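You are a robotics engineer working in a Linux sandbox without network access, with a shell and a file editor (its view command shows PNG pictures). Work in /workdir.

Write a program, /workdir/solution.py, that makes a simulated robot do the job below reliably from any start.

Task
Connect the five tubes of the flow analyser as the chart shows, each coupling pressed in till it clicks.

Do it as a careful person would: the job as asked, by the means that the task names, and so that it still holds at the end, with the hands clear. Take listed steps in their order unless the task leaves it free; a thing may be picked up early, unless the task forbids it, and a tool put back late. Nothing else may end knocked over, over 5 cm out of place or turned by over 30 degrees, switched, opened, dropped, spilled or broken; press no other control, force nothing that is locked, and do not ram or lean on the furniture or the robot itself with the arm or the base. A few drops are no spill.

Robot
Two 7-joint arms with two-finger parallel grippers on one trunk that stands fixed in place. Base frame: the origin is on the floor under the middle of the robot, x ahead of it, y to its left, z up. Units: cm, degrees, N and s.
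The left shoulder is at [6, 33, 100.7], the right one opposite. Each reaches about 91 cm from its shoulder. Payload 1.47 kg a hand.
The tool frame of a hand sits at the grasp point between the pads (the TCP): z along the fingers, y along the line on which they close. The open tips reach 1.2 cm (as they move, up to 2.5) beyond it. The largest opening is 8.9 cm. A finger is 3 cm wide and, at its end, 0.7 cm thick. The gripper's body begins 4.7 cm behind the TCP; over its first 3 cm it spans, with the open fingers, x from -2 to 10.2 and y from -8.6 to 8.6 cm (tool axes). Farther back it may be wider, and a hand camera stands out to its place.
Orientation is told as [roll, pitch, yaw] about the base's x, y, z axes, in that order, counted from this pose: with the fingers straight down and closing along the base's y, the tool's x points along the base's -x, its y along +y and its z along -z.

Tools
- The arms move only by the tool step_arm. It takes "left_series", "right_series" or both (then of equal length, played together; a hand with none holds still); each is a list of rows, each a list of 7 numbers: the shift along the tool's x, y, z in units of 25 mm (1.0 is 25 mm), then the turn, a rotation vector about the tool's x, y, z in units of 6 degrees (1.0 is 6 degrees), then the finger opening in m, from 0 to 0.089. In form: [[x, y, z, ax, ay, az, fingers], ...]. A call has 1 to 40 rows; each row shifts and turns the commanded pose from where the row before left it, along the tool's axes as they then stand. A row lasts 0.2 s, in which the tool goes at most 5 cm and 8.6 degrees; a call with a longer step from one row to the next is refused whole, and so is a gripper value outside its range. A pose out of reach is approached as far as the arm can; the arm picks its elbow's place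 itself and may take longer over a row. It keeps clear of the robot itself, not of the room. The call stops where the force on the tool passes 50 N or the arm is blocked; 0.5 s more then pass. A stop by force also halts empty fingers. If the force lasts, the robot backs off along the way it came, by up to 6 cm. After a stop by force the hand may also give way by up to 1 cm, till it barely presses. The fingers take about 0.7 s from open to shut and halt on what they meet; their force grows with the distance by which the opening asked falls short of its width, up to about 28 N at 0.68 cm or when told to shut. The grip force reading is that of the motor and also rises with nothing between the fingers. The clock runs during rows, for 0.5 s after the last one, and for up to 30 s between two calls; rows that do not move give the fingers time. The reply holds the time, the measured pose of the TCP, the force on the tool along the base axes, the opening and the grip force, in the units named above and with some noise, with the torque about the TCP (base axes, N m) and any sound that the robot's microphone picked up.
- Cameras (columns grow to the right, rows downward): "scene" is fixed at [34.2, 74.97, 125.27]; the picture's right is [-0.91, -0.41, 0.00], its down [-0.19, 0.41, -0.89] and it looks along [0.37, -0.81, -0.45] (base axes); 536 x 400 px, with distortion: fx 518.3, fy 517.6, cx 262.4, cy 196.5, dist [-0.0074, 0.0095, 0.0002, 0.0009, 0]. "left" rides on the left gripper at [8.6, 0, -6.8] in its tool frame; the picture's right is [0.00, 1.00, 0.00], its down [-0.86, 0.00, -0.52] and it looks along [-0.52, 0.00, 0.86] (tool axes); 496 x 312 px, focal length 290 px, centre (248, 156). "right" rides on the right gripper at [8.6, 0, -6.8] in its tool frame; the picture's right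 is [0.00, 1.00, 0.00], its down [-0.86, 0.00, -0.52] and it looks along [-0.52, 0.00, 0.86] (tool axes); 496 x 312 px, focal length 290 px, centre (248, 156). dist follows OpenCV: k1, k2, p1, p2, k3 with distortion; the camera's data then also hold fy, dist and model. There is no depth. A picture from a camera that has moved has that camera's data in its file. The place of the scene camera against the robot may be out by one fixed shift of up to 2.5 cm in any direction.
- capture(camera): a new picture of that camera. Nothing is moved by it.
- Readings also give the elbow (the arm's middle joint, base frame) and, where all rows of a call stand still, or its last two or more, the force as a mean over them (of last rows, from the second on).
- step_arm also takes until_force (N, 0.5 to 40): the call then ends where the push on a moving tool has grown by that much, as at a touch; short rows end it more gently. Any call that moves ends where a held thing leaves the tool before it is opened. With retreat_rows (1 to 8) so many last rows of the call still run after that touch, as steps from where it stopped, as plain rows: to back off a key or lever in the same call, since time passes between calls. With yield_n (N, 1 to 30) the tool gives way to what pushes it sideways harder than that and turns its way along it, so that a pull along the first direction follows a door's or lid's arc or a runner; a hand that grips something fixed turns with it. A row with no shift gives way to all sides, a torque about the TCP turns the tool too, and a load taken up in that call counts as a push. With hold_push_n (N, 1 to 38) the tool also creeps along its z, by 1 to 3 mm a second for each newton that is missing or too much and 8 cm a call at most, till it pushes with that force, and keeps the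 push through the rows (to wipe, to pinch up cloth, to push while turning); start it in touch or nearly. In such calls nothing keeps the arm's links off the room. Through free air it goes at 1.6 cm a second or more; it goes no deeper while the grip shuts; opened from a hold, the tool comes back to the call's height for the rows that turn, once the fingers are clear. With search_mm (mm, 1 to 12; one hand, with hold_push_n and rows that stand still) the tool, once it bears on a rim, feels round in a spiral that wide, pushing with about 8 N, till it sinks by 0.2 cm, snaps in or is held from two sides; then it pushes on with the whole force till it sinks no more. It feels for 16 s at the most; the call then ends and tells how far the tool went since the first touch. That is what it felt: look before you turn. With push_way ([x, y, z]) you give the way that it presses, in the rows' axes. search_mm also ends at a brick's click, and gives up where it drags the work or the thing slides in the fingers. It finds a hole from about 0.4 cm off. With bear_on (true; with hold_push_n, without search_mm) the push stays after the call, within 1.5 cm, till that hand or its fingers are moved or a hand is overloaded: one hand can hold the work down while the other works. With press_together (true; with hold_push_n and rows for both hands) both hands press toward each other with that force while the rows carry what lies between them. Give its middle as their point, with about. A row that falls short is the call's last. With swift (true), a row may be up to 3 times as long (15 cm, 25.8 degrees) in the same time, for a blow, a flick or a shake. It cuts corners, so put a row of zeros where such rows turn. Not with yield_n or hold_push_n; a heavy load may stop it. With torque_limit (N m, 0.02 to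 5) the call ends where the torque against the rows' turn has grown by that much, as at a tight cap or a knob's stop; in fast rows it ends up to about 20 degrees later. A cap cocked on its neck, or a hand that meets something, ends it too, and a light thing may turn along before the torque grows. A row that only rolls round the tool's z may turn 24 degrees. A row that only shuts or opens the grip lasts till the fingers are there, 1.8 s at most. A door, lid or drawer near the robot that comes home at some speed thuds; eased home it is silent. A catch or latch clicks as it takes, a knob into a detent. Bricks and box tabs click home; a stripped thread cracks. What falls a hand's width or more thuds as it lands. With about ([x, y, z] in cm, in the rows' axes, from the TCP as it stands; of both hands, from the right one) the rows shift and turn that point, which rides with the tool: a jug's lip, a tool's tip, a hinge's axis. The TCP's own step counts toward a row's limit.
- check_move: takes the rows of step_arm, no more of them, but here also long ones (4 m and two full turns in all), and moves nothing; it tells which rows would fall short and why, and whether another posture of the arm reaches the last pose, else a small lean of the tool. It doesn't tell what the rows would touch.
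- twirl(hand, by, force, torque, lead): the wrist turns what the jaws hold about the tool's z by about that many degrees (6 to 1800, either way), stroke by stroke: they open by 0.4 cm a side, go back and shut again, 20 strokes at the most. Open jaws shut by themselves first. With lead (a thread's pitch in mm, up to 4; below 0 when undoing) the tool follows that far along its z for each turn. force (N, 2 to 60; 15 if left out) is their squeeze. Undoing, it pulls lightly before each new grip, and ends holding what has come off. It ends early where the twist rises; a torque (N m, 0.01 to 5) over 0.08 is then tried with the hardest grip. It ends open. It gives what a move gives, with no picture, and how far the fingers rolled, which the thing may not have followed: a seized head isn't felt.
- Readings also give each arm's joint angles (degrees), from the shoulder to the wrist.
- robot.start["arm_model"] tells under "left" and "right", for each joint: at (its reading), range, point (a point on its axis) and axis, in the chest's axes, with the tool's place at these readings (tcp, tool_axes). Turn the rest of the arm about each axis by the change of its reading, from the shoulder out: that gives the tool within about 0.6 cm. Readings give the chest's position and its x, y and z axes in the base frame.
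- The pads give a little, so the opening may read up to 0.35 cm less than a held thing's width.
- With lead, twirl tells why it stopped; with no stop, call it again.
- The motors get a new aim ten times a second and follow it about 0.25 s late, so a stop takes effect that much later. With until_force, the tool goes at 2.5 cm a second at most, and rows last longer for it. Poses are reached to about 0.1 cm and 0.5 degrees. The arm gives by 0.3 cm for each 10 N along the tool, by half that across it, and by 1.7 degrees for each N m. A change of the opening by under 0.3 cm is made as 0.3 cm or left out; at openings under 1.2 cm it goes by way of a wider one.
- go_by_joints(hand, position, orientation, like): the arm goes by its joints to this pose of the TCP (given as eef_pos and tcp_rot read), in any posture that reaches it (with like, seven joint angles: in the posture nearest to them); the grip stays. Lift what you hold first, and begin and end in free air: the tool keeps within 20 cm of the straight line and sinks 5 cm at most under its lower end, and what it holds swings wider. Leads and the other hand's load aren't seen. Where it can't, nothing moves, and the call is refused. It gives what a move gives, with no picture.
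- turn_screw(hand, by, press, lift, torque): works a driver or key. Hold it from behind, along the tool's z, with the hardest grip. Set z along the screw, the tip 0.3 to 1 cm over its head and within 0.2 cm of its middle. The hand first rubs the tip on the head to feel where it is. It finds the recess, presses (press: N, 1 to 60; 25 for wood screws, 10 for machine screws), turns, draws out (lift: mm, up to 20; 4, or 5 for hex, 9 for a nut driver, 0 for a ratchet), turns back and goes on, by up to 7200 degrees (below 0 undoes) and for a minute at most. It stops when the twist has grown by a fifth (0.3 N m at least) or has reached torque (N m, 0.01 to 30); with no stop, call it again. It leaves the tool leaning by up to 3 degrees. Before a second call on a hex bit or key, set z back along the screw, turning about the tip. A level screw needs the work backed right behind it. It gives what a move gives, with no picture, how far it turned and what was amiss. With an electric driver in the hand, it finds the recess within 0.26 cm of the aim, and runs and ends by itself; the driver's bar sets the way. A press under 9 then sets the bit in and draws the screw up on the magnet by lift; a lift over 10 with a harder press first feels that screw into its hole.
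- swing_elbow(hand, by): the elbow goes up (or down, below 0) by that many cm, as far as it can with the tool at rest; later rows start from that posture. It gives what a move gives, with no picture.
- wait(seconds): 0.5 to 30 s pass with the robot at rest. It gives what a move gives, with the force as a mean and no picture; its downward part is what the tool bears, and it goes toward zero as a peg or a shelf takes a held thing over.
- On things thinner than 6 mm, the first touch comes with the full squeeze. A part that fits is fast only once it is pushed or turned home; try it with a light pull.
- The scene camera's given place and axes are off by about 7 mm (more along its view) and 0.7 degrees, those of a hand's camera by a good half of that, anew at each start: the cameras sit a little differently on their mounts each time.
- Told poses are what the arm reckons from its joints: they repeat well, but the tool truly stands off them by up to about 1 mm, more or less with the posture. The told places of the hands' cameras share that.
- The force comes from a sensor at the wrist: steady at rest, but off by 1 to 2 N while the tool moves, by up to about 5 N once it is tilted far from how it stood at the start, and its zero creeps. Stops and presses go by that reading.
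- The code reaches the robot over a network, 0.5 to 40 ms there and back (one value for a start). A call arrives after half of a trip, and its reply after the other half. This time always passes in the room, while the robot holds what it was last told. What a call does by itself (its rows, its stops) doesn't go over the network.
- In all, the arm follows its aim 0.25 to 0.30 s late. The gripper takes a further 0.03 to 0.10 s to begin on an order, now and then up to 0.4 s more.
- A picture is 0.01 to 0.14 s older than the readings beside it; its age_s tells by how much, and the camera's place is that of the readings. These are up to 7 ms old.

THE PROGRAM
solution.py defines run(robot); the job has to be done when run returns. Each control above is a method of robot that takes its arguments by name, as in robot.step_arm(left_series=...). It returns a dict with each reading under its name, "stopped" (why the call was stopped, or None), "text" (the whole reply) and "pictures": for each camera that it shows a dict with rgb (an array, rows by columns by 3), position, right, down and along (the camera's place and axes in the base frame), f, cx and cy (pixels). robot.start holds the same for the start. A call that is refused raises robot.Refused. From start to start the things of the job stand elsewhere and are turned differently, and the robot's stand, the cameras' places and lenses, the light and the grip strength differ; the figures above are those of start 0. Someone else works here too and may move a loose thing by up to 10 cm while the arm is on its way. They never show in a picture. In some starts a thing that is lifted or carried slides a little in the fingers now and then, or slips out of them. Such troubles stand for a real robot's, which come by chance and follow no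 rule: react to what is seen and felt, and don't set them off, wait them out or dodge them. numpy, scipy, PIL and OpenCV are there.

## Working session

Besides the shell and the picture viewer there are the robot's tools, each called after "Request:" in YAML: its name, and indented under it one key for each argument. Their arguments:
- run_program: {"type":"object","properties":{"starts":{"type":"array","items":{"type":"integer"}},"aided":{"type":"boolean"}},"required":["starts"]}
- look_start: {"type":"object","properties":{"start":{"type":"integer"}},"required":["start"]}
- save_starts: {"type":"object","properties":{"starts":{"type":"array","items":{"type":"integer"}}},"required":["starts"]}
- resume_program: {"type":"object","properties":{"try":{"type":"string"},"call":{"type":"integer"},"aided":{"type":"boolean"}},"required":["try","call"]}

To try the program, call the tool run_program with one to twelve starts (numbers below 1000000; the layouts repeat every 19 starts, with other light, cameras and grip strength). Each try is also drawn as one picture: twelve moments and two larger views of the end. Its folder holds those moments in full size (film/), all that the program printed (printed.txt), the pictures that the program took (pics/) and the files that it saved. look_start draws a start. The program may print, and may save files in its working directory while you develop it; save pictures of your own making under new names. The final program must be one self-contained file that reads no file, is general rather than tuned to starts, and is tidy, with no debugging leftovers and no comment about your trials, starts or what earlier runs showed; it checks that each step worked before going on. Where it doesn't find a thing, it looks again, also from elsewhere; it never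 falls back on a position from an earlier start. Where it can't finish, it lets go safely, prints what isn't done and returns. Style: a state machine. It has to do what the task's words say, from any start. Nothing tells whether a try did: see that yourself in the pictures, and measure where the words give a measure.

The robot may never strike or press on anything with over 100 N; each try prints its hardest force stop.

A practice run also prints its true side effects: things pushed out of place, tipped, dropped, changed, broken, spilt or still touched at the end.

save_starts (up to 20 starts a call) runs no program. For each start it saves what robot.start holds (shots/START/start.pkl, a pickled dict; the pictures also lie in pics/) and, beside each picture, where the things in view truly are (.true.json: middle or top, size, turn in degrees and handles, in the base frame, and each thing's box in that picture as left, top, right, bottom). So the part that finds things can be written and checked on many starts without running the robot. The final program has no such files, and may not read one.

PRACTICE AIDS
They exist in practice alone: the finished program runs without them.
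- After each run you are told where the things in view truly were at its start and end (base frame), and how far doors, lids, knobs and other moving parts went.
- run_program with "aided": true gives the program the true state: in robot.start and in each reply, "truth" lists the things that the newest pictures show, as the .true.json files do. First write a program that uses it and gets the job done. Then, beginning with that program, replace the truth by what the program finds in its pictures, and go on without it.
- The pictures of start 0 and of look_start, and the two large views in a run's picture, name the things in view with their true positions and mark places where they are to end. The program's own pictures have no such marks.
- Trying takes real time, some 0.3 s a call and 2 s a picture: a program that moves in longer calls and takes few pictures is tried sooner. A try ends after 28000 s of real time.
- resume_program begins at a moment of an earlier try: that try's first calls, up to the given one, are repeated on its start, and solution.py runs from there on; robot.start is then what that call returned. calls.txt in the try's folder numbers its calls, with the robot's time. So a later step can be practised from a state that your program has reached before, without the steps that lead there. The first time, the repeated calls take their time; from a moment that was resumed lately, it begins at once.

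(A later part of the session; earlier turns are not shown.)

```bash
cd /workdir && cat src/60_job.py
```

```text
# ---------------------------------------------------------------- the job

class Job:
    """The state machine. Each state is a method that does one step, checks it, and gives the next state."""

    # Eyes and targets on the analyser's left side, measured from the middle of its ports.
    SURVEY = [((2, 10, 39), (5, 18, -5)), ((14, 20, 34), (9, 22, -5)),
              ((8, 36, 34), (7, 25, -5)), ((-7, 27, 35), (1, 23, -5))]
    CLOSE_LOOK = (2, 4, 27), (0, 3, 0)
    CHART_LOOK = (5, 5, 33), (26, 3, 1)
    STAND_OFF, HOVER, GUARD = 13.0, 4.0, 7.0
    MOST_SETBACKS = 16

    def __init__(self, robot):
        self.rig = Rig(robot)
        self.random = self.rig.random
        self.analyser = self.chart = self.hold = self.load = None
        self.seated, self.tubes, self.bad_spots = {}, {}, []
        self.views, self.coupling, self.rounds = [], None, 0
        self.setbacks = 0

    def run(self):
        state = self.find_analyser
        while state:
            try:
                state = state()
            except Setback as setback:
                print(f"Setback: {setback}.")
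                self.setbacks += 1
                state = self.recover

    # ---- what is known

    def port(self, number):
        return self.analyser.to_base(PORTS[number])

    def open_ports(self, colour):
        return [number for number in self.chart[colour] if number not in self.seated]

    def next_port(self, colour, hand):
        """The open port of this colour that is nearest to the hand's side."""
        return max(self.open_ports(colour), key=lambda number: SIDE[hand] * PORTS[number, 1])

    def spigot_level(self, number):
        return self.port(number) + (TIP_OFFSET + SPIGOT_OFFSET - SEATED_DEPTH) * UP

    def note_seated(self, number, colour):
        self.seated[number] = colour
        top = TIP_OFFSET + BODY_HALF - SEATED_DEPTH
        self.rig.room.put(f"port {number}", (-0.7, -0.7, 0), (0.7, 0.7, top), self.port(number))

    def note_loose_things(self):
        """Tells the rig of the plugged tubes' loops and of the tube that hangs from a hand."""
        balls = [np.zeros((0, 4))]
        balls += [np.insert(tube.points[::4], 3, 0.5, axis=1) for c, tube in self.tubes.items() if not self.open_ports(c)]
        if self.hold:
            tool = self.rig.pose(self.hold.hand)
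            pinch = self.hold.pinch(tool)
            for end in range(len(self.hold.ends)):
                known = end == 0 and self.coupling is not None
                bottom = self.coupling[0] if known else self.hold.hanging(tool, end)
                balls.append(string_of_balls(self.hold.bend(tool, end)[0], bottom, 2.5 if known else 4.0))
            if self.hold.anchor is not None:
                balls.append(string_of_balls(pinch, self.hold.anchor, 2.0))
        self.rig.loose = np.vstack(balls)

    def look(self, hand, eye, target, scatter=3.0):
        """A view by this hand from a place on its own side of the analyser, or None."""
        eye, target = self.analyser.to_base(np.array([eye, target]) * [1, SIDE[hand], 1])
        self.rig.fingers(hand, 0)
        view = self.rig.look_from(hand, eye, target, scatter)
        if view is None:
            self.rig.park(OTHER[hand])
            view = self.rig.look_from(hand, eye, target, 2 * scatter)
        return view

    # ---- states: looking

    def find_analyser(self):
        rig = self.rig
        rig.room.put("table", (45, -100, 0), (200, 100, 88))
        rig.fingers("left", 0)
        for y in (10, 0, 20, -8, 28):
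            view = rig.look_from("left", np.array([63.0, y, 119]), np.array([67.0, y - 10, 78]))
            self.analyser = view and find_analyser(view)
            if self.analyser:
                self.analyser.furnish(rig.room)
                put_chart(rig.room, self.analyser.to_base((23, 0, 7.5)), self.analyser.turn)
                self.views = [view]
                return self.calibrate
        print("Not done: the analyser can't be found, so no tube is connected.")
        return None

    def calibrate(self):
        for hand in HANDS[::-1]:
            self.views += filter(None, [self.look(hand, *self.CLOSE_LOOK), self.look(hand, *self.SURVEY[0])])
        self.analyser.calibrate(self.views)
        self.analyser.furnish(self.rig.room)
        return self.read_chart

    def read_chart(self):
        readings = []
        for attempt in range(8):
            view = self.look(HANDS[attempt % 2], *self.CHART_LOOK, scatter=2.0 + attempt)
            readings += filter(None, [view and read_chart(view)])
            if len(readings) > 1 and readings[-1][0] == readings[-2][0]:
                self.chart, middle, turn = readings[-1]
                put_chart(self.rig.room, middle, turn)
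                return self.survey
        print("Not done: the chart can't be read, so no tube is connected.")
        return None

    def survey(self):
        """Looks over the whole table: traces the tubes, and sees whether the plugged couplings are still in."""
        views = [view for hand in HANDS for place in self.SURVEY if (view := self.look(hand, *place))]
        if self.views:
            self.analyser.calibrate(self.views + views)
            self.analyser.furnish(self.rig.room)
            self.views = []
        for number, colour in list(self.seated.items()):
            if not shows_coupling(views, colour, self.port(number) + 2.2 * UP):
                del self.seated[number], self.rig.room.boxes[f"port {number}"]
        if len(self.seated) == len(PORTS):
            return self.finish
        level = self.analyser.middle[2]
        self.tubes = {c: Tube(views, c, self.rig.room, level + TABLE_LEVEL + 0.1, level + 13) for c in COLOURS}
        self.note_loose_things()
        return self.pinch

    # ---- states: picking a tube up

    def burden(self, tube):
        """A cost for doing this tube now: high if others are in its way, low if it is in theirs."""
        cost = -20 * (len(self.open_ports(tube.colour)) == 1)
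        for other in self.tubes.values():
            if other is not tube and self.open_ports(other.colour):
                cost += 4 * min(2, len(other.covers(tube)))
                cost += 12 * any(other.passes(self.port(number)) for number in self.open_ports(tube.colour))
        u, v, w = self.analyser.to_local(tube.points).T
        return cost - 6 * min(1, np.mean((u > -3) & (np.abs(v) < 21)) * 4)

    def free_ends(self, tube):
        seated = [self.spigot_level(number) for number in self.seated]
        return [body for body in tube.bodies if all(norm(body.mean(axis=0) - place) > 2 for place in seated)]

    def pinch_options(self, tube):
        """The pinches on this tube that an arm can make: cost, hand, posture at the stand-off, pinch."""
        rig = self.rig
        clutter = np.vstack([other.balls() for other in self.tubes.values() if other is not tube])
        found = pinches(tube, self.free_ends(tube), clutter, rig.room)[:500]
        if not found:
            return []
        poses = tuple(np.array(part) for part in zip(*(pinch.pose for pinch in found)))
        costs = np.array([p.cost + 3 * sum(norm(p.point - spot) < 1.5 for spot in self.bad_spots) for p in found])
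        options = []
        for hand in HANDS:
            arm = rig.arms[hand]
            q, index = arm.postures(*poses)
            if not len(q):
                continue
            back, made = arm.follow(q, backed(pick(poses, index), self.STAND_OFF), 2)
            gap = np.minimum(rig.link_gap(hand, q), rig.room_gaps(hand, back[:, -1], Pinch.OPENING).min(axis=1))
            cost = costs[index] + 4 * np.maximum(arm.strain(q), arm.strain(back[:, -1])) + np.maximum(0, 4 - gap)
            cost += max(self.seatings(OTHER[hand], number)[2].min(initial=20) for number in self.open_ports(tube.colour))
            best = [i for i in np.argsort(cost) if made[i] and gap[i] > 2][:4]
            options += [(cost[i], hand, back[i, -1], found[index[i]]) for i in best]
        return options

    def pinch(self):
        """Takes the next tube between the finger tips of one hand."""
        rig, options = self.rig, []
        tubes = [(self.burden(t), t) for c, t in self.tubes.items() if self.open_ports(c) and len(t.points) > 10]
        for burden, tube in sorted(tubes, key=lambda pair: pair[0]):
            if not options or burden + 3 < min(option[0] for option in options):
                options += [(burden + cost, *rest) for cost, *rest in self.pinch_options(tube)]
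        for _, hand, posture, pinch in sorted(options, key=lambda option: option[0])[:6]:
            rig.park(OTHER[hand])
            rig.fingers(hand, Pinch.OPENING)
            if rig.travel(hand, posture):
                break
        else:
            raise Setback("no loose tube is seen where a hand can take it")
        self.bad_spots.append(pinch.point)
        try:
            self.close_on(hand, pinch)
        except Setback:
            rig.fingers(hand, Pinch.OPENING)
            rig.withdraw(hand, 8)
            raise
        colour, near = pinch.tube.colour, min(pinch.from_end, TUBE_LENGTH - 5)
        ends = [(pinch.near_side, near), (-pinch.near_side, TUBE_LENGTH - near)]
        plugged = [self.spigot_level(number) for number in self.chart[colour] if number in self.seated]
        if plugged:
            self.hold = Hold(hand, colour, pinch.in_tool, ends[:1], plugged[0], ends[1][1] - 4)
        else:
            self.hold = Hold(hand, colour, pinch.in_tool, sorted(ends, key=lambda end: -end[1]), None, None)
        self.far_end = pinch.tube.farthest(pinch.index)
        return self.hoist

    def close_on(self, hand, pinch):
        rig, colour = self.rig, pinch.tube.colour
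        if not rig.glide({hand: backed(pinch.pose, 6)}):
            raise Setback(f"the {hand} hand doesn't get over the {colour} tube")
        offset = pinch.offset(rig.look(hand))
        if offset is None:
            raise Setback(f"the {colour} tube is no longer where it was seen")
        pose = pinch.pose[0] + offset, pinch.pose[1]
        if not rig.glide({hand: backed(pose, 1.0)}, step=0.6, until_force=4):
            raise Setback(f"the {hand} hand met something over the {colour} tube")
        if not rig.glide({hand: backed(pose, -0.35 * pinch.shallow)}, step=0.15, until_force=2.5):
            rig.glide({hand: backed(rig.pose(hand), 0.05)})
        rig.fingers(hand, 0)
        if not 0.15 < rig.width(hand) < 0.5:
            raise Setback(f"the {hand} hand closed on nothing, or on more than the {colour} tube")

    def holding_poses(self, points):
        """Poses of the holding hand, rolled and leaning at random, that put the pinch at these points; and their rolls."""
        hand, count = self.hold.hand, len(points)
        arm, (_, frame) = self.rig.arms[hand], self.rig.pose(hand)
        lean = self.random.uniform(0, 0.9, (count, 1)) * unit((points - arm.shoulder) * [1, 1, 0])
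        fingers = unit(lean + self.random.normal(0, 0.15, (count, 3)) - UP)
        wrist = self.random.uniform(arm.low[6], arm.high[6], count) - self.rig.joints(hand)[0, 6]
        rolls = wrist * np.sign(arm.axis[6] @ arm.frame[:, 2])
        frames = tipping(frame[:, 2], fingers) @ frame @ about(UP, rolls)
        return (points - apply(frames, self.hold.point), frames), rolls

    def move_hold(self, goal, roll):
        hand = self.hold.hand
        arrived = self.rig.glide({hand: goal}, {hand: roll}, until_force=self.GUARD)
        self.check_hold()
        if not arrived:
            raise Setback(f"the {self.hold.colour} tube, or the arm that holds it, was held back")

    def check_hold(self):
        if self.rig.width(self.hold.hand) < 0.12:
            raise Setback(f"the {self.hold.colour} tube slipped out of the fingers")

    def hoist(self):
        """Peels the tube off the table and brings it, hanging, in front of its ports."""
        rig, hold = self.rig, self.hold
        rig.glide({hold.hand: backed(rig.pose(hold.hand), 4)}, until_force=self.GUARD)
        self.check_hold()
        start, far = self.analyser.to_local(np.array([hold.pinch(rig.pose(hold.hand)), self.far_end]))
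        height = hold.ends[0][1] + 7
        peak = 0.5 * (start + far) if hold.anchor is None else start
        goal = PORTS[self.next_port(hold.colour, OTHER[hold.hand]), 1] + 3 * SIDE[hold.hand]
        for u, v in ((peak[0], peak[1]), (-6, peak[1]), (-6, goal)):
            ideal = self.analyser.to_base((u, v, height))
            if norm(ideal - hold.pinch(rig.pose(hold.hand))) < 5:
                continue
            shifts = self.random.normal(0, 1, (600, 3)) * self.random.uniform(0, 12, (600, 1)) * [1, 1, 0.5]
            poses, rolls = self.holding_poses(ideal + shifts)
            way, cost = rig.glides(hold.hand, poses, rolls, count=10)
            cost += 0.3 * norm(shifts) + np.maximum(0, -shifts[:, 2]) + 0.5 * np.abs(rolls) + 0.5 * np.abs(way[:, -1, 6])
            cost[hold.slack(poses) < 0] = np.inf
            if cost.min() == np.inf:
                raise Setback(f"the {hold.hand} hand can't lift the {hold.colour} tube")
            self.move_hold(pick(poses, cost.argmin()), rolls[cost.argmin()])
        self.coupling, self.rounds = None, 0
        return self.inspect

    # ---- states: taking a hanging coupling

    def inspect(self):
        """The free hand looks at the coupling that is to be plugged next."""
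        rig, hold, hand = self.rig, self.hold, OTHER[self.hold.hand]
        self.note_loose_things()
        rig.fingers(hand, 0)
        fresh = self.coupling is None
        guess = hold.hanging(rig.pose(hold.hand), 0) if fresh else self.coupling[0]
        self.views = []
        for attempt in range(6):
            target = guess + (attempt > 3) * 6 * UP
            self.views += filter(None, [rig.look_round(hand, target, 27 if fresh else 22, self.views)])
            if attempt < 2 or len(self.views) < 2:
                continue
            found = find_couplings(self.views, hold.colour, guess - [10, 10, 8], guess + [10, 10, 12])
            found = [c for c in found if all(norm(c[0] - self.spigot_level(number)) > 2 for number in self.seated)]
            if found:
                self.coupling = min(found, key=lambda c: norm(c[0] - guess))
                return self.present
        raise Setback(f"no {hold.colour} coupling is seen hanging from the {hold.hand} hand")

    def seat_cost(self, hand, q):
        """A cost for each posture in which the hand seats a coupling and lets it go; infinite without room for that."""
        gap, link_gap = self.rig.room_gaps(hand, q, 2.3).min(axis=1), self.rig.link_gap(hand, q)
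        cost = 4 * self.rig.arms[hand].strain(q) + 4 * np.maximum(0, 0.5 - gap) + np.maximum(0, 4 - link_gap)
        return np.where((gap > 0.1) & (link_gap > 1.5), cost, np.inf)

    def seatings(self, hand, number):
        """The slants of the fingers and the ways of the spigot with which the hand can serve this port, and their costs."""
        slants, ways = (part.ravel() for part in np.meshgrid(np.linspace(0.25, 1.05, 9), np.linspace(-1.2, 1.2, 13)))
< truncated lines 295-319 >
...ex), self.STAND_OFF), 2)
        forth, over = arm.follow(q, grip_pose(upright(self.port(number), self.HOVER, ways[index]), slants[index]), 4)
        way = np.concatenate([q[:, None], back, forth], axis=1)
        room = rig.room_gaps(hand, way.reshape(-1, 7), 3.5).min(axis=1).reshape(len(q), -1)
        centres, radii = rig.balls(self.hold.hand, holder)
        apart = np.min([gap_between(rig.balls(hand, way[:, k], 3.5), (centres[index], radii)) for k in range(3)], axis=0)
        cost = costs[index] + 4 * arm.strain(way).max(axis=1) + 3 * np.abs(skews[index]) + np.abs(way[:, -1] - q).max(axis=1)
        cost += np.maximum(0, 4 - room[:, :3].min(axis=1)) + np.maximum(0, 4 - apart)
        cost[~(out & over & (room.min(axis=1) > 1.6) & (apart > 1.2))] = np.inf
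        return cost, index, back[:, -1], slants[index], skews[index]

    def exposure(self, places):
        """A cost for taking a coupling at these places: low in front of its port and well above the analyser."""
        u, v, w = self.analyser.to_local(places).T
        aim = PORTS[self.next_port(self.hold.colour, OTHER[self.hold.hand]), 1]
        return 0.15 * np.abs(u + 5) + 0.5 * np.maximum(0, u + 1) + 0.08 * np.abs(v - aim) + 1.5 * np.maximum(0, 6 - w)

    def present(self):
        """Leaves the coupling as it hangs if the free hand can take it well, and else turns and moves it."""
        rig, hold, hand = self.rig, self.hold, OTHER[self.hold.hand]
        self.check_hold()
        self.rounds += 1
        tool, count = rig.pose(hold.hand), 80
        copies = np.tile(self.coupling[0], (count, 1)), np.tile(self.coupling[1], (count, 1, 1))
        cost, _, postures, slants, skews = self.takes(copies, rig.joints(hold.hand, count))
        stay = cost.min() + self.exposure(self.coupling[0])
        self.grips = [(postures[i], slants[i], skews[i]) for i in np.argsort(cost)[:5] if cost[i] < np.inf]
        if stay < 4 + 3 * self.rounds:
            return self.take
        if self.rounds > 5:
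            raise Setback(f"the {hold.colour} coupling doesn't hang so that it can be taken")
        rig.park(hand)
        aim = PORTS[self.next_port(hold.colour, hand), 1]
        places = self.analyser.to_base(self.random.uniform((-12, aim - 14, 5), (1, aim + 14, 16), (4000, 3)))
        poses, rolls = self.holding_poses(places)
        hung = hold.swung(self.coupling, tool, poses)
        poses, hung = (poses[0] + places - hung[0], poses[1]), (places, hung[1])
        fingers = grip_pose(hung, np.array(0.7))[1][:, :, 2]
        fit = np.flatnonzero((hold.slack(poses) > 0) & (np.abs(bearing(fingers) - 0.3 * SIDE[hold.hand]) < 1.3))[:700]
        poses, rolls, hung = pick(poses, fit), rolls[fit], pick(hung, fit)
        move = np.inf
        if len(fit):
            way, costs = rig.glides(hold.hand, poses, rolls, count=10)
            costs += self.exposure(hung[0]) + 0.2 * np.abs(rolls) + norm(poses[1][:, 2, [0]] - tool[1][2, 0])
            best = np.argsort(costs)[:200]
            cost, index, *_ = self.takes(pick(hung, best), way[best, -1])
            cost = cost + costs[best[index]]
            move, choice = cost.min(), best[index[cost.argmin()]]
        if stay < move + 2:
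            return self.take
        if move == np.inf:
            raise Setback(f"the {hold.colour} coupling can't be brought where it can be taken")
        self.move_hold(pick(poses, choice), rolls[choice])
        self.coupling = pick(hung, choice)
        return self.inspect

    def take(self):
        """The free hand takes the hanging coupling by its top end."""
        rig, hold, hand = self.rig, self.hold, OTHER[self.hold.hand]
        self.note_loose_things()
        rig.fingers(hand, 3.5)
        grip = next((grip for posture, *grip in self.grips if rig.travel(hand, posture)), None)
        if grip is None:
            raise Setback(f"the {hand} hand has no way to the {hold.colour} coupling")
        for distance in (5.0, 0.0):
            view = rig.look(hand)
            self.views.append(view)
            coupling, shares = fit_body(self.views, hold.colour, self.coupling, [0.7, 0.7, 0.7, 0.2, 0.2])
            if shares[-1] < 0.4 or pin_evidence(view, hold.colour, coupling) < -0.5:
                return self.try_again
            self.coupling = oriented(self.views, hold.colour, coupling)
            if not rig.glide({hand: backed(grip_pose(self.coupling, *grip), distance)}, step=1.0, until_force=5):
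                return self.try_again
        rig.fingers(hand, 0)
        if not 1.3 < rig.width(hand) < 1.65:
            return self.try_again
        self.load = Load(hand, hold.colour, self.next_port(hold.colour, hand), rig.pose(hand), self.coupling)
        if self.load.measure(rig.look(hand)) < 0.3:
            self.load = None
            return self.try_again
        hold.tether = norm(hold.pinch(rig.pose(hold.hand)) - self.coupling[0]) - 3.5
        hold.ends.pop(0)
        self.coupling = None
        if not hold.ends:
            self.release_hold()
        return self.carry

    def try_again(self):
        hand = OTHER[self.hold.hand]
        self.rig.fingers(hand, 3.5)
        self.rig.withdraw(hand, 10)
        return self.inspect

    def release_hold(self):
        hand, self.hold = self.hold.hand, None
        self.rig.fingers(hand, 2.5)
        self.rig.withdraw(hand, 8)
        self.note_loose_things()
        self.rig.park(hand)

    # ---- states: plugging

    def escort(self, way, seat):
        """A move of the holding hand that keeps the tube slack while the other arm goes this way and on to the seat."""
        rig, hold, hand, count = self.rig, self.hold, self.load.hand, 900
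        hold.anchor = self.spigot_level(self.load.port)
        rise = self.random.uniform(0.4, 1.3, (count, 1))
        ways = np.cos(rise) * heading(self.random.uniform(-np.pi, np.pi, count)) + np.sin(rise) * UP
        poses, rolls = self.holding_poses(hold.anchor + ways * hold.tether * self.random.uniform(0.8, 1, (count, 1)))
        mine, cost = rig.glides(hold.hand, poses, rolls, len(way), alone=False)
        fit = np.flatnonzero(cost < np.inf)
        if not len(fit):
            return None
        poses, rolls, mine, cost = pick(poses, fit), rolls[fit], mine[fit], cost[fit]
        pairs = [*zip(way, mine.swapaxes(0, 1)), (seat, mine[:, -1])]
        apart = np.min([gap_between(rig.balls(hold.hand, a), rig.balls(hand, b[None], 2.5)) for b, a in pairs], axis=0)
        end = hold.hanging(poses, 0)
        u, _, w = self.analyser.to_local(end).T
        crowding = gap_between((end[:, None], np.array([2.0])), rig.balls(hand, way[-1:], 2.5))
        cost += 1.5 * np.maximum(0, 4 - apart) + np.maximum(0, 3 - crowding) + 0.6 * np.abs(rolls)
        cost += np.maximum(0, 6 - w) + 0.3 * np.maximum(0, u + 1) + np.maximum(0, 6 - norm((end - hold.anchor)[:, :2]))
        cost[apart < 1.2] = np.inf
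        return (cost.min(), pick(poses, cost.argmin()), rolls[cost.argmin()]) if cost.min() < np.inf else None

    def carry(self):
        """Brings the coupling upright over its port, while the other hand, if it still holds the tube, gives way."""
        rig, load, hand = self.rig, self.load, self.load.hand
        ways = np.linspace(-1.2, 1.2, 25)
        above, seats = (load.tool(upright(self.port(load.port), h, ways)) for h in (self.HOVER, -SEATED_DEPTH))
        way, cost = rig.glides(hand, above, alone=not self.hold)
        down, made = rig.arms[hand].follow(way[:, -1], seats, 1)
        cost = np.where(made, cost + self.seat_cost(hand, down[:, 0]) + ways ** 2, np.inf)
        if cost.min() == np.inf:
            raise Setback(f"the {hand} hand has no way to port {load.port + 1}")
        goals, rolls = {hand: pick(above, cost.argmin())}, {}
        if self.hold:
            best = [i for i in np.argsort(cost)[:7:3] if cost[i] < np.inf]
            plans = [(cost[i] + plan[0], i, *plan[1:]) for i in best if (plan := self.escort(way[i], down[i, 0]))]
            if not plans:
                self.release_hold()
                return self.carry
            _, i, goal, rolls[self.hold.hand] = min(plans, key=lambda plan: plan[0])
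            goals = {hand: pick(above, i), self.hold.hand: goal}
        arrived = rig.glide(goals, rolls, until_force=self.GUARD + 2)
        self.check_load()
        if not arrived:
            raise Setback(f"the {load.colour} coupling was held back on its way")
        return self.plug

    def check_load(self):
        if self.rig.width(self.load.hand) < 1.2:
            raise Setback(f"the {self.load.colour} coupling slipped out of the fingers")

    def plug(self):
        """Sets the pin on the port, feels it in, and presses till it clicks."""
        rig, load, hand = self.rig, self.load, self.load.hand
        for push in (25, 30, 34):
            view = rig.look(hand)
            load.measure(view)
            port = self.port(load.port) + self.analyser.offset(view)
            way = bearing(load.coupling(view.tool)[1][None, :, 0])
            near, seat = (pick(load.tool(upright(port, height, way)), 0) for height in (0.9, -SEATED_DEPTH))
            if rig.glide({hand: near}, step=0.6, until_force=5):
                rig.glide({hand: seat}, step=0.3, until_force=3)
                clicked = rig.heard("snap")
                rig.still_rows(hand, 5, hold_push_n=push, search_mm=5, push_way=(-UP @ rig.pose(hand)[1]).tolist())
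                if clicked or rig.heard("snap"):
                    return self.let_go
            self.check_load()
            pos, frame = rig.pose(hand)
            rig.glide({hand: (pos + 3 * UP, frame)}, step=0.3, until_force=self.GUARD)
        raise Setback(f"the {load.colour} coupling doesn't click into port {load.port + 1}")

    def let_go(self):
        rig, hand = self.rig, self.load.hand
        self.note_seated(self.load.port, self.load.colour)
        self.load = None
        rig.fingers(hand, 2.3)
        rig.glide({hand: backed(rig.pose(hand), 4)}, step=0.8, until_force=self.GUARD)
        rig.withdraw(hand, 9)
        self.rounds = 0
        return self.inspect if self.hold else self.survey

    # ---- states: ending, well or badly

    def lay_down(self, hand, colour):
        """Lays what the hand holds on the table in front of the analyser, lets go, and draws back."""
        rig, count = self.rig, 600
        pos, frame = rig.pose(hand)
        places = self.analyser.to_base(self.random.uniform((-10, -40, 0), (-6, 40, 6), (count, 3)))
        lean = self.random.uniform(0, 0.9, (count, 1)) * unit((places - rig.arms[hand].shoulder) * [1, 1, 0])
        frames = tipping(frame[:, 2], unit(lean - UP)) @ frame
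        _, cost = rig.glides(hand, (places, frames))
        cost += 0.3 * np.abs(norm((places - pos)[:, :2]) - 0.7 * (pos[2] - places[:, 2])) + places[:, 2]
        for number in set(self.chart[colour]) & set(self.seated):
            cost[norm(places - self.port(number)) > 17] = np.inf
        if cost.min() < np.inf:
            rig.glide({hand: pick((places, frames), cost.argmin())}, until_force=self.GUARD)
        rig.fingers(hand, 3.5)
        rig.withdraw(hand, 10)

    def recover(self):
        """Puts down whatever is held, and takes stock afresh."""
        rig, held = self.rig, [thing for thing in (self.load, self.hold) if thing]
        self.load = self.hold = self.coupling = None
        self.views = []
        gripped = [thing for thing in held if rig.width(thing.hand) > 0.12]
        for thing in held:
            if thing in gripped[-1:]:
                self.lay_down(thing.hand, thing.colour)
            else:
                rig.fingers(thing.hand, 3.5)
                rig.withdraw(thing.hand, 8)
        if self.setbacks > self.MOST_SETBACKS + 2:
            return None
        return self.finish if self.setbacks > self.MOST_SETBACKS else self.survey if self.chart else self.find_analyser

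    def finish(self):
        undone = [c for c in COLOURS if not self.chart or self.open_ports(c)]
        print(f"Not done: tubes not fully connected: {', '.join(undone)}." if undone else "All five tubes are connected.")
        for hand in HANDS:
            self.rig.park(hand)
        return None


def run(robot):
    Job(robot).run()
```

```bash
cd /workdir && sed -n 290,325p src/60_job.py; cat dev.py; cat mk.py; cat off.py; cat fake.py
```

```text
        return np.where((gap > 0.1) & (link_gap > 1.5), cost, np.inf)

    def seatings(self, hand, number):
        """The slants of the fingers and the ways of the spigot with which the hand can serve this port, and their costs."""
        slants, ways = (part.ravel() for part in np.meshgrid(np.linspace(0.25, 1.05, 9), np.linspace(-1.2, 1.2, 13)))
        q, index = self.rig.arms[hand].postures(*grip_pose(upright(self.port(number), -SEATED_DEPTH, ways), slants))
        cost = np.full(len(ways), np.inf)
        if len(q):
            np.minimum.at(cost, index, self.seat_cost(hand, q))
        cost += 4 * (slants - 0.7) ** 2 + ways ** 2
        best = [i for i in np.argsort(cost) if cost[i] < min(np.inf, cost.min() + 4)]
        return slants[best], ways[best], cost[best]

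    def takes(self, couplings, holder):
        """For each hanging coupling and posture of the holding arm, a way for the other hand to take and plug it.

        Gives the costs, and for each the index of its coupling, the posture at the stand-off, the slant and the skew.
        """
        rig, hand = self.rig, OTHER[self.hold.hand]
        arm, number, count = rig.arms[hand], self.next_port(self.hold.colour, hand), len(holder)
        seatings = self.seatings(hand, number)
        if not len(seatings[0]):
            raise Setback(f"the {hand} hand has no room at port {number + 1}")
        slants, ways, costs = (part[choice] for choice in [self.random.integers(len(seatings[0]), size=count)] for part in seatings)
        skews = np.clip(self.random.normal(0, 0.12, count), -0.25, 0.25)
        grips = grip_pose(couplings, slants, skews)
        q, index = arm.postures(*grips)
        if not len(q):
            return np.array([np.inf]), [0], q, slants, skews
        back, out = arm.follow(q, backed(pick(grips, index), self.STAND_OFF), 2)
        forth, over = arm.follow(q, grip_pose(upright(self.port(number), self.HOVER, ways[index]), slants[index]), 4)
        way = np.concatenate([q[:, None], back, forth], axis=1)
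        room = rig.room_gaps(hand, way.reshape(-1, 7), 3.5).min(axis=1).reshape(len(q), -1)
        centres, radii = rig.balls(self.hold.hand, holder)
        apart = np.min([gap_between(rig.balls(hand, way[:, k], 3.5), (centres[index], radii)) for k in range(3)], axis=0)
        cost = costs[index] + 4 * arm.strain(way).max(axis=1) + 3 * np.abs(skews[index]) + np.abs(way[:, -1] - q).max(axis=1)


# ======== DEV ========
import pickle as _pk, time as _time, sys as _sys, os as _os, traceback as _tb, builtins as _bi, copy as _copy, io as _io
np.set_printoptions(precision=2, suppress=True, linewidth=200)
_out = [None]
def print(*a):
    if _out[0] is None: _out[0] = open('debug.txt', 'w')
    _bi.print(*a, file=_out[0], flush=True)
class _Log:
    def __init__(self, robot, n=0):
        self.r = robot; self.start = robot.start; self.Refused = robot.Refused; self.n = n; self.t0 = _time.time()
        self.f = open('log.pkl', 'wb'); _pk.dump(('start', {}, robot.start), self.f); self.t = robot.start.get('t', 0); self.truth = None
    def __getattr__(self, name):
        fn = getattr(self.r, name)
        def call(**kw):
            self.n += 1
            try:
                rep = fn(**kw)
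            except self.Refused as e:
                _pk.dump((name, kw, 'REFUSED ' + str(e)), self.f); self.f.flush()
                print('   [%d] %s REFUSED %s' % (self.n, name, str(e)[:100])); raise
            _pk.dump((name, kw, rep), self.f); self.f.flush()
            self.t = rep.get('t', self.t); self.truth = rep.get('truth', self.truth)
            if name == 'go_by_joints':
                d = np.array(rep[kw['hand'] + '_joint angles']) - kw['like']
                if np.abs(d).max() > 12: print('   [%d] posture off' % self.n, d.round())
            if rep.get('stopped') or rep.get('heard') or 'out of reach' in rep.get('text', ''):
                print('   [%d] t%.0f %s stopped=%s heard=%s %s' % (self.n, self.t, name, str(rep.get('stopped'))[11:90], rep.get('heard'), 'OUT OF REACH' if 'out of reach' in rep.get('text', '') else ''), rep.get('right the tool went', ''), *[l for l in rep.get('text', '').split('\n') if 'first touch' in l])
            return rep
        return call
class _P(_pk.Pickler):
    def persistent_id(self, o):
        if isinstance(o, _Log): return 'robot'
        if isinstance(o, type) and globals().get(o.__name__) is o: return 'cls:' + o.__name__
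        if isinstance(o, View): return ('view', o.n)
class _U(_pk.Unpickler):
    def persistent_load(self, p):
        if p == 'robot': return self.robot
        if isinstance(p, tuple): return p
        return globals()[p[4:]]
_look = Rig.look
def _look2(self, hand):
    v = _look(self, hand); v.n = self.robot.n; v.truth = self.robot.truth; return v
Rig.look = _look2
def _true(job, c):
    T = [t for t in (job.rig.robot.truth or []) if t['name'] == job_colour(job) + ' coupling']
    if not T: return ''
    t = min(T, key=lambda t: norm(np.array(t['centre']) - c[0]))
    mid = np.array(t['centre']) - 0.3 * c[1][:, 0] - 0.62 * c[1][:, 2]
    return 'err %s tilt %.0f/%s yaw %.0f/%s' % ((c[0] - mid) @ c[1], np.degrees(np.arccos(-c[1][2, 2])), t.get('tilt'), np.degrees(bearing(c[1][:, 1])) % 180, t.get('yaw'))
def job_colour(job): return (job.load or job.hold).colour
_fit = fit_body
def fit_body(views, colour, guess, spread):
    c, s = _fit(views, colour, guess, spread)
    if spread[0] < 1: print('     fit', s, 'moved', (c[0] - guess[0]) @ guess[1], np.degrees(turn_between(guess[1], c[1]) @ guess[1]).round(), 'pin', np.array([pin_evidence(v, colour, c) for v in views]))
    return c, s
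_close = Job.close_on
def _close2(self, hand, p):
    print('     pinch', p.tube.colour, hand, 'at', self.analyser.to_local(p.point), 'cost %.1f from_end %.1f side %d tilt %.0f' % (p.cost, p.from_end, p.near_side, np.degrees(np.arccos(-p.pose[1][2, 2]))), p.in_tool)
    try: _close(self, hand, p)
    finally: print('     closed w', self.rig.width(hand), 'off', (self.rig.pose(hand)[0] - p.pose[0]) @ p.pose[1])
Job.close_on = _close2
def _run(self, state=None):
    state = state or self.find_analyser; log = self.rig.robot; f = open('states.pkl', 'wb'); t0 = _time.time()
    while state:
        b = _io.BytesIO(); _P(b).dump(self); _pk.dump((log.n, state.__name__, b.getvalue()), f); f.flush()
        print('== %s [%d] t%.0f real%.0f' % (state.__name__, log.n, log.t, _time.time() - t0))
        name = state.__name__
        if name == _STOP or log.t > _TMAX: break
        try:
            state = state()
            if name == 'inspect':
                tool = self.rig.pose(self.hold.hand); c = self.coupling
                print('     at', self.analyser.to_local(c[0]), 'pin', c[1][:, 2], 'spigot', c[1][:, 0], 'vs hang', c[0] - self.hold.hanging(tool, 0), 'len %.1f' % self.hold.ends[0][1], _true(self, c), 'pin', np.array([pin_evidence(v, self.hold.colour, c) for v in self.views]))
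            if name in ('take', 'plug') and self.load:
                print('     port', self.load.port + 1, self.load.hand, 'in hand', self.load.middle, 'slant %.0f' % np.degrees(np.arctan2(-self.load.frame[0, 2], self.load.frame[2, 2])), 'w', self.rig.width(self.load.hand), 'at', self.analyser.to_local(self.load.coupling(self.rig.pose(self.load.hand))[0]) - PORTS[self.load.port])
            if name == 'survey': print('     seated', sorted(k + 1 for k in self.seated), {c: (len(t.points), len(t.bodies)) for c, t in self.tubes.items()})
        except Setback as setback:
            print('SETBACK', setback); _bi.print('t%.0f' % log.t, setback); self.setbacks += 1; state = self.recover
            if self.setbacks > _SETBACKS: break
    _bi.print('seated', len(self.seated), 'setbacks', self.setbacks, 't', round(log.t))
def run(robot):
    try:
        if _RESUME:
            import base64, zlib
            n, name, blob = _pk.loads(zlib.decompress(base64.b64decode(_RESUME))); log = _Log(robot, n)
            u = _U(_io.BytesIO(blob)); u.robot = log; job = u.load(); job.views = []
            if 'left_eef_pos' in robot.start: job.rig.state = robot.start
            _run(job, getattr(job, name))
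        else: _run(Job(_Log(robot)))
    except Exception:
        print(_tb.format_exc()); _bi.print(_tb.format_exc()[-600:])
"""python3 mk.py [final] [stop=NAME] [tmax=S] [setbacks=N] [resume=RUN:CALL]"""
import sys,glob,pickle,zlib,base64
o=dict(a.split('=') for a in sys.argv[1:] if '=' in a)
src=''.join(open(f).read() for f in sorted(glob.glob('/workdir/src/*.py')))
if 'final' not in sys.argv:
    res=''
    if 'resume' in o:
        d,n=o['resume'].split(':'); f=open(sorted(glob.glob('/workdir/runs/%s*'%d))[0]+'/states.pkl','rb'); L=[]
        while True:
            try: L.append(pickle.load(f))
            except EOFError: break
        e=[x for x in L if x[0]==int(n)][int(o.get('k',0))]; print('resume at',e[:2]); res=base64.b64encode(zlib.compress(pickle.dumps(e))).decode()
    src+=open('/workdir/dev.py').read()+'_STOP, _TMAX, _SETBACKS = %r, %s, %s\n_RESUME = %r\n'%(o.get('stop'),o.get('tmax',4000),o.get('setbacks',99),res)
compile(src,'s','exec'); open('/workdir/solution.py','w').write(src); print(len(src.splitlines()),'lines')
import pickle,glob,numpy as np,cv2,sys,importlib,types
from tools import grid
def build(parts=None):
    src=''.join(open(f).read() for f in sorted(glob.glob('/workdir/src/*.py')))
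    m=types.ModuleType('S'); open('/tmp/S.py','w').write(src); exec(compile(src,'/tmp/S.py','exec'),m.__dict__); sys.modules['S']=m; return m
def readlog(d):
    out=[]
    with open(d+'/log.pkl','rb') as f:
        while True:
            try: out.append(pickle.load(f))
            except Exception: break
    return out
def rundir(s): return sorted(glob.glob('/workdir/runs/*_start%d'%s))[-1]
def shots(d):
    """list of (hand, picture, state, truth)"""
    L=readlog(d); st=L[0][2]; out=[]
    for name,kw,rep in L[1:]:
        if isinstance(rep,str): continue
        if name=='capture': out.append((kw['camera'],rep['pictures'][kw['camera']],st,rep.get('truth')))
        elif 'left_eef_pos' in rep: st=rep
    return L[0][2],out
SURVEY={s-38:sorted(glob.glob('/workdir/runs/01[345]_start%d'%s))[0] for s in range(38,57)}
def views_of(S,d):
    st,sh=shots(d); cams={h:S.Camera(h) for h in S.HANDS}; V=[]
    for h,p,s,t in sh:
        v=S.View(p,cams[h],(np.array(s[h+'_eef_pos']),S.frame_from_angles(s[h+'_tcp_rot'])),s[h+'_gripper_width']); v.truth=t; v.raw=p['rgb']; v.state=s; V.append(v)
    return st,V
def calibrated(S,k):
    st,V=views_of(S,SURVEY[k]); m,t,mounts=pickle.load(open('/workdir/v/cal.pkl','rb'))[k]
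    for v in V: v.camera.mount=mounts[v.camera.hand]; v.settle()
    return st,V,S.Analyser(m,t)
def ortho(v,A,u0,u1,v0,v1,w,ppc,ticks=0):
    U,W=np.meshgrid(np.arange(u1,u0,-1/ppc),np.arange(v1,v0,-1/ppc),indexing='ij')
    px=v.project(A.to_base(np.stack([U,W,np.full_like(U,w)],-1)))[0].astype(np.float32)
    im=cv2.remap((np.clip(v.rgb,0,1)*255).astype(np.uint8)[...,::-1].copy(),px,None,cv2.INTER_CUBIC)
    if ticks:
        for u in np.arange(np.ceil(u0/ticks)*ticks,u1,ticks):
            r=int((u1-u)*ppc); cv2.line(im,(0,r),(8,r),(0,255,255),1); cv2.putText(im,'%g'%u,(9,r+4),0,0.35,(0,255,255),1)
        for u in np.arange(np.ceil(v0/ticks)*ticks,v1,ticks):
            r=int((v1-u)*ppc); cv2.line(im,(r,0),(r,8),(0,255,255),1); cv2.putText(im,'%g'%u,(r-8,19),0,0.35,(0,255,255),1)
    return im
BGR=dict(zip(("red","orange","yellow","green","blue"),[(0,0,255),(0,140,255),(0,230,230),(0,220,0),(255,120,0)]))
def room_of(S,V,A):
    R=S.Room(); A.furnish(R)
    c=S.read_chart(V[3]) or S.read_chart(V[8]) or (None,A.to_base([30,0,7.5]),0)
    S.put_chart(R,c[1],c[2]); return R
class Plan:
    """top view with a side view below"""
    def __init__(s,A,S,v0=-50,v1=48,ppc=10,u0=-17,u1=30,h=14):
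        s.A,s.v1,s.ppc,s.u1,s.u0,s.h=A,v1,ppc,u1,u0,h; s.im=np.full((int((u1-u0+h)*ppc),int((v1-v0)*ppc),3),30,np.uint8)
        for n,(lo,hi) in S.FIXTURES.items():
            cv2.rectangle(s.im,s.top(lo),s.top(hi),(90,90,90),1)
            if n not in('table','wall'): cv2.rectangle(s.im,s.side(lo),s.side(hi),(70,70,70),1)
    def top(s,l): return int((s.v1-l[1])*s.ppc),int((s.u1-l[0])*s.ppc)
    def side(s,l): return int((s.v1-l[1])*s.ppc),int((s.u1-s.u0+s.h-6-l[2])*s.ppc)
    def dots(s,P,col,r=1,th=-1):
        for l in s.A.to_local(np.reshape(P,(-1,3))):
            cv2.circle(s.im,s.top(l),r,col,th); cv2.circle(s.im,s.side(l),r,col,th)
    def line(s,P,col,th=1):
        L=s.A.to_local(np.reshape(P,(-1,3)))
        for f in (s.top,s.side): cv2.polylines(s.im,[np.array([f(l) for l in L],np.int32)],False,col,th)
import io,os
np.set_printoptions(suppress=True,linewidth=200,precision=2)
class Run:
    """a dev run: log, job states, views by call number"""
    def __init__(s,S,name):
        s.S=S; s.d=sorted(glob.glob('/workdir/runs/%s*'%name))[0]; s.L=readlog(s.d); s.states=[]
        with open(s.d+'/states.pkl','rb') as f:
            while True:
                try: s.states.append(pickle.load(f))
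                except Exception: break
        s.off=s.states[0][0]
    def state_at(s,n):
        return next(r for _,_,r in s.L[n-s.off::-1] if not isinstance(r,str) and 'left_eef_pos' in r)
    def view(s,n,job):
        _,kw,rep=s.L[n-s.off]; h=kw['camera']; st=s.state_at(n); S=s.S
        v=S.View(rep['pictures'][h],job.rig.cameras[h],(np.array(st[h+'_eef_pos']),S.frame_from_angles(st[h+'_tcp_rot'])),st[h+'_gripper_width']); v.n=n; v.truth=rep.get('truth'); v.raw=rep['pictures'][h]['rgb']; return v
    def job(s,n,k=0):
        e=[x for x in s.states if x[0]>=n][k]; S=s.S
        class U(pickle.Unpickler):
            def persistent_load(u,p): return None if p=='robot' else p if isinstance(p,tuple) else getattr(S,p[4:])
        j=U(io.BytesIO(e[2])).load(); j.state_name=e[1]; j.n=e[0]
        j.views=[s.view(v[1],j) for v in j.views if v[1]>s.off]
        return j
    def views(s,a,b,job): return [s.view(n,job) for n in range(a,b+1) if n-s.off<len(s.L) and s.L[n-s.off][0]=='capture']
def bgr(v): return (np.clip(v.rgb,0,1)*255).astype(np.uint8)[...,::-1].copy()
def crop(S,v,colour,at,cs=(),half=45,z=3,mask=True):
    c=v.project(np.array(at,float))[0]; M=np.array([[z,0,z*(half-c[0])],[0,z,z*(half-c[1])]]); size=(2*half*z,)*2
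    im=cv2.warpAffine(bgr(v),M,size,flags=cv2.INTER_CUBIC)
    if mask:
        m=cv2.warpAffine(v.edges(colour).astype(np.float32),M,size,borderValue=9)<0
        cv2.drawContours(im,cv2.findContours(m.astype(np.uint8),cv2.RETR_LIST,cv2.CHAIN_APPROX_NONE)[0],-1,(255,0,255),1)
    P=lambda p:tuple(((v.project(p)[0]-c+half)*z).astype(int))
    for m,f in cs:
        for p,w in zip(*S.outline(m,f[:,2],v.eye)):
            if w>.5: cv2.circle(im,P(p),1,(255,255,0),-1)
        cv2.line(im,P(m+1.5*f[:,2]),P(m+2.75*f[:,2]),(0,255,0),1); cv2.line(im,P(m+.75*f[:,0]),P(m+2*f[:,0]),(255,255,255),1)
    return im
"""kinematic dry run of the planners: python3 fake.py layouts..."""
from off import *
import time,traceback
S=build(); np.set_printoptions(suppress=True,linewidth=200,precision=1)
class Fake:
    class Refused(Exception): pass
    def __init__(s,st):
        s.start=dict(st); s.st=dict(st); s.t=0; s.arms=S.Rig(s).arms; s.q={h:np.radians(st[h+'_joint angles']) for h in S.HANDS}; s.shut={h:0 for h in S.HANDS}; s.mingap=99
    def reply(s,**k):
        for h in S.HANDS:
            p,f,_,_=s.arms[h].forward(s.q[h][None]); s.st[h+'_eef_pos']=p[0].tolist(); s.st[h+'_tcp_rot']=S.angles_from_frame(f[0]).tolist(); s.st[h+'_joint angles']=np.degrees(s.q[h]).tolist()
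        return {**s.st,'stopped':None,'text':'','heard':None,'t':s.t,**k}
    def go_by_joints(s,hand,like,**k): s.q[hand]=np.radians(like); s.t+=2.3; return s.reply()
    def step_arm(s,**k):
        text=''; dt=0
        for h in S.HANDS:
            rows=k.get(h+'_series')
            if not rows: continue
            p,f,_,_=s.arms[h].forward(s.q[h][None]); d=0.5
            for r in rows:
                assert S.norm(np.array(r[:3]))<=2 and S.norm(np.array(r[3:6]))<=1.43,r
                p=p+f[0]@r[:3]*2.5; f=f@S.rotation(np.radians(6)*np.array(r[3:6])); d+=max(0.2,S.norm(np.array(r[:3])) if 'until_force' in k else 0)
                q,ok=s.arms[h].inverse(p,f,s.q[h][None],5); s.q[h]=q[0]
                if not ok[0]: text='out of reach'; print('   OUT OF REACH',h); break
            s.st[h+'_gripper_width']=max(r[6]*100,s.shut[h]) if r[6]==0 else r[6]*100; dt=max(dt,d)
        s.t+=dt
        return s.reply(text=text,heard='snap' if 'search_mm' in k else None)
class Dummy:
    def __init__(s,rig,h): s.tool=rig.pose(h); s.eye=s.tool[0]+s.tool[1]@S.CAMERA_AT
S.Rig.look=lambda s,h:Dummy(s,h)
S.Pinch.offset=lambda s,v:np.zeros(3); S.Load.measure=lambda s,v:1; S.Analyser.offset=lambda s,v:np.zeros(3)
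S.fit_body=lambda v,c,g,s:(g,[1]); S.pin_evidence=lambda *a:1; S.oriented=lambda v,c,k:k
def trial(k,seed=0,verbose=1):
    st,V,A=calibrated(S,k); r=Fake(st); job=S.Job(r); rig=job.rig; job.analyser=A; rig.room.boxes.update(room_of(S,V,A).boxes); rnd=np.random.default_rng(seed)
    job.chart=dict(red=(0,3),yellow=(1,4),blue=(2,5),green=(6,7),orange=(8,9)); W=[V[i] for i in (0,1,4,5,6,9,10,11)]
    T={c:S.Tube(W,c,rig.room,73.1,87) for c in S.COLOURS}; E=S.Tube(W[:2],'red',rig.room,99,99.1) if 0 else None
    def survey():
        if len(job.seated)==10: return job.finish
        n=[job.look(h,*p) for h in S.HANDS for p in job.SURVEY]
        if not job.seated and verbose: print('  eyes',[None if v is None else A.to_local(v.eye).round().astype(int).tolist() for v in n])
        job.tubes={c:t if job.open_ports(c) else S.Tube(W[:2],c,rig.room,102,102.5) for c,t in T.items()}; job.note_loose_things(); return job.pinch
    job.survey=survey
    def find(views,colour,lo,hi):
        if job.coupling is not None: return [job.coupling]
        dip=rnd.uniform(0.0,0.95); h=S.heading(np.array(rnd.uniform(-3.2,3.2))); a=h*np.cos(dip)-S.UP*np.sin(dip)
        return [(job.hold.hanging(rig.pose(job.hold.hand),0),S.frame_from(a,S.UP))]
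    S.find_couplings=find
    state=survey; o=[]
    while state:
        name=state.__name__; t=time.time()
        for h in S.HANDS: r.shut[h]=0.3 if name=='pinch' or job.hold and job.hold.hand==h else 1.5
        try: state=state()
        except S.Setback as e:
            o.append('\n     SETBACK(%s) %s\n   '%(name,e)); job.setbacks+=1; c=(job.load or job.hold); state=job.recover
            if c is None: break
            for n in job.chart[c.colour]: job.note_seated(n,c.colour)
        if name=='pinch' and job.hold: o.append('\n   %s %s %.0f:'%(job.hold.colour,job.hold.hand,job.hold.ends[-1][1]))
        if name=='present': o.append('P%.0f'%(time.time()-t))
        if name=='take' and job.load: o.append('take%s s%.0f'%((A.to_local(job.load.coupling(rig.pose(job.load.hand))[0])-S.PORTS[job.load.port]).round().astype(int).tolist(),np.degrees(np.arctan2(-job.load.frame[0,2],job.load.frame[2,2]))))
        if name=='carry' and job.load: o.append('way%.0f%s'%(np.degrees(S.bearing(rig.pose(job.load.hand)[1][:,2])),'e' if job.hold else ''))
    print(k,' '.join(o),'\n   t',round(r.t))
if __name__=='__main__':
    for k in sys.argv[1:]:
        t=time.time(); trial(int(k)); print('   real',round(time.time()-t))
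```

```bash
cd /workdir && ls runs/016_start0 runs/016_start0/film; cat lg.py; cat t_fit.py
```

```text
runs/016_start0:
calls.txt
debug.txt
film
film.png
log.pkl
pics
printed.txt
solution.py
states.pkl

runs/016_start0/film:
00_0s.png
01_17s.png
02_34s.png
03_52s.png
04_79s.png
05_95s.png
06_126s.png
07_158s.png
08_190s.png
09_224s.png
10_272s.png
11_315s.png
"""python3 lg.py RUN a b : calls a..b"""
from off import *
np.set_printoptions(suppress=True,linewidth=200,precision=2)
L=readlog(sorted(glob.glob('/workdir/runs/%s*'%sys.argv[1]))[0]); a,b=int(sys.argv[2]),int(sys.argv[3]); col=sys.argv[4] if len(sys.argv)>4 else 'none'
off=int(sys.argv[5]) if len(sys.argv)>5 else 0
for n in range(a,b+1):
    name,kw,rep=L[n-off]
    if isinstance(rep,str): print(n,name,rep[:80]); continue
    hs=[h for h in('left','right') if h+'_series' in kw or kw.get('hand')==h]
    o={k:v for k,v in kw.items() if k in('until_force','hold_push_n','camera')}
    print(n,name[:7],o,*['%s%d p%s F%s T%s w%.2f q%s'%(h[0],len(kw.get(h+'_series',[])),np.array(rep[h+'_eef_pos']),np.array(rep[h+'_contact_force']),np.array(rep[h+'_torque']),rep[h+'_gripper_width'],np.array(rep[h+'_joint angles']).round().astype(int)) for h in hs],(rep.get('stopped') or '')[:60],rep.get('heard') or '',[(t['centre'],t.get('tilt'),t.get('yaw')) for t in rep.get('truth',[]) if t['name']==col+' coupling'] if name=='capture' else '')
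from off import *
import time
S=build(); ims=[]; lab=[]
def true(v,col,c):
    T=[t for w in v for t in (w.truth or []) if t['name']==col+' coupling']
    if not T: return ''
    t=min(T,key=lambda t:S.norm(np.array(t['centre'])-c[0])); mid=np.array(t['centre'])-0.3*c[1][:,0]-0.62*c[1][:,2]
    return 'err %s tilt %.0f/%s yaw %+.0f'%((c[0]-mid)@c[1],np.degrees(np.arccos(-c[1][2,2])),t.get('tilt'),(np.degrees(S.bearing(c[1][:,1]))-t['yaw']+90)%180-90)
for name in sys.argv[1:]:
    R=Run(S,name)
    for i,(n,st,_) in enumerate(R.states[:-1]):
        if st!='inspect': continue
        j=R.job(n,[x[1] for x in R.states if x[0]>=n].index('inspect')); V=R.views(n+1,R.states[i+1][0],j); col=j.hold.colour
        if len(V)<2: continue
        g=j.hold.hanging(j.rig.pose(j.hold.hand),0) if j.coupling is None else j.coupling[0]; t=time.time()
        F=S.find_couplings(V,col,g-[10,10,8],g+[10,10,12])
        print(name[-3:],n,col,len(V),'%.1fs'%(time.time()-t))
        for c,k in F: print('    ',k,c[0]-g,true(V,col,c),np.array([S.pin_evidence(v,col,c) for v in V]))
        if F:
            c=min(F,key=lambda f:S.norm(f[0][0]-g))[0]
            for v in V[-3:]: ims.append(crop(S,v,col,c[0],[c],half=36,z=3,mask=False)); lab.append('%s %d'%(name[-2:],v.n))
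grid(ims,'v/a.png',9,0.9,labels=lab)
```

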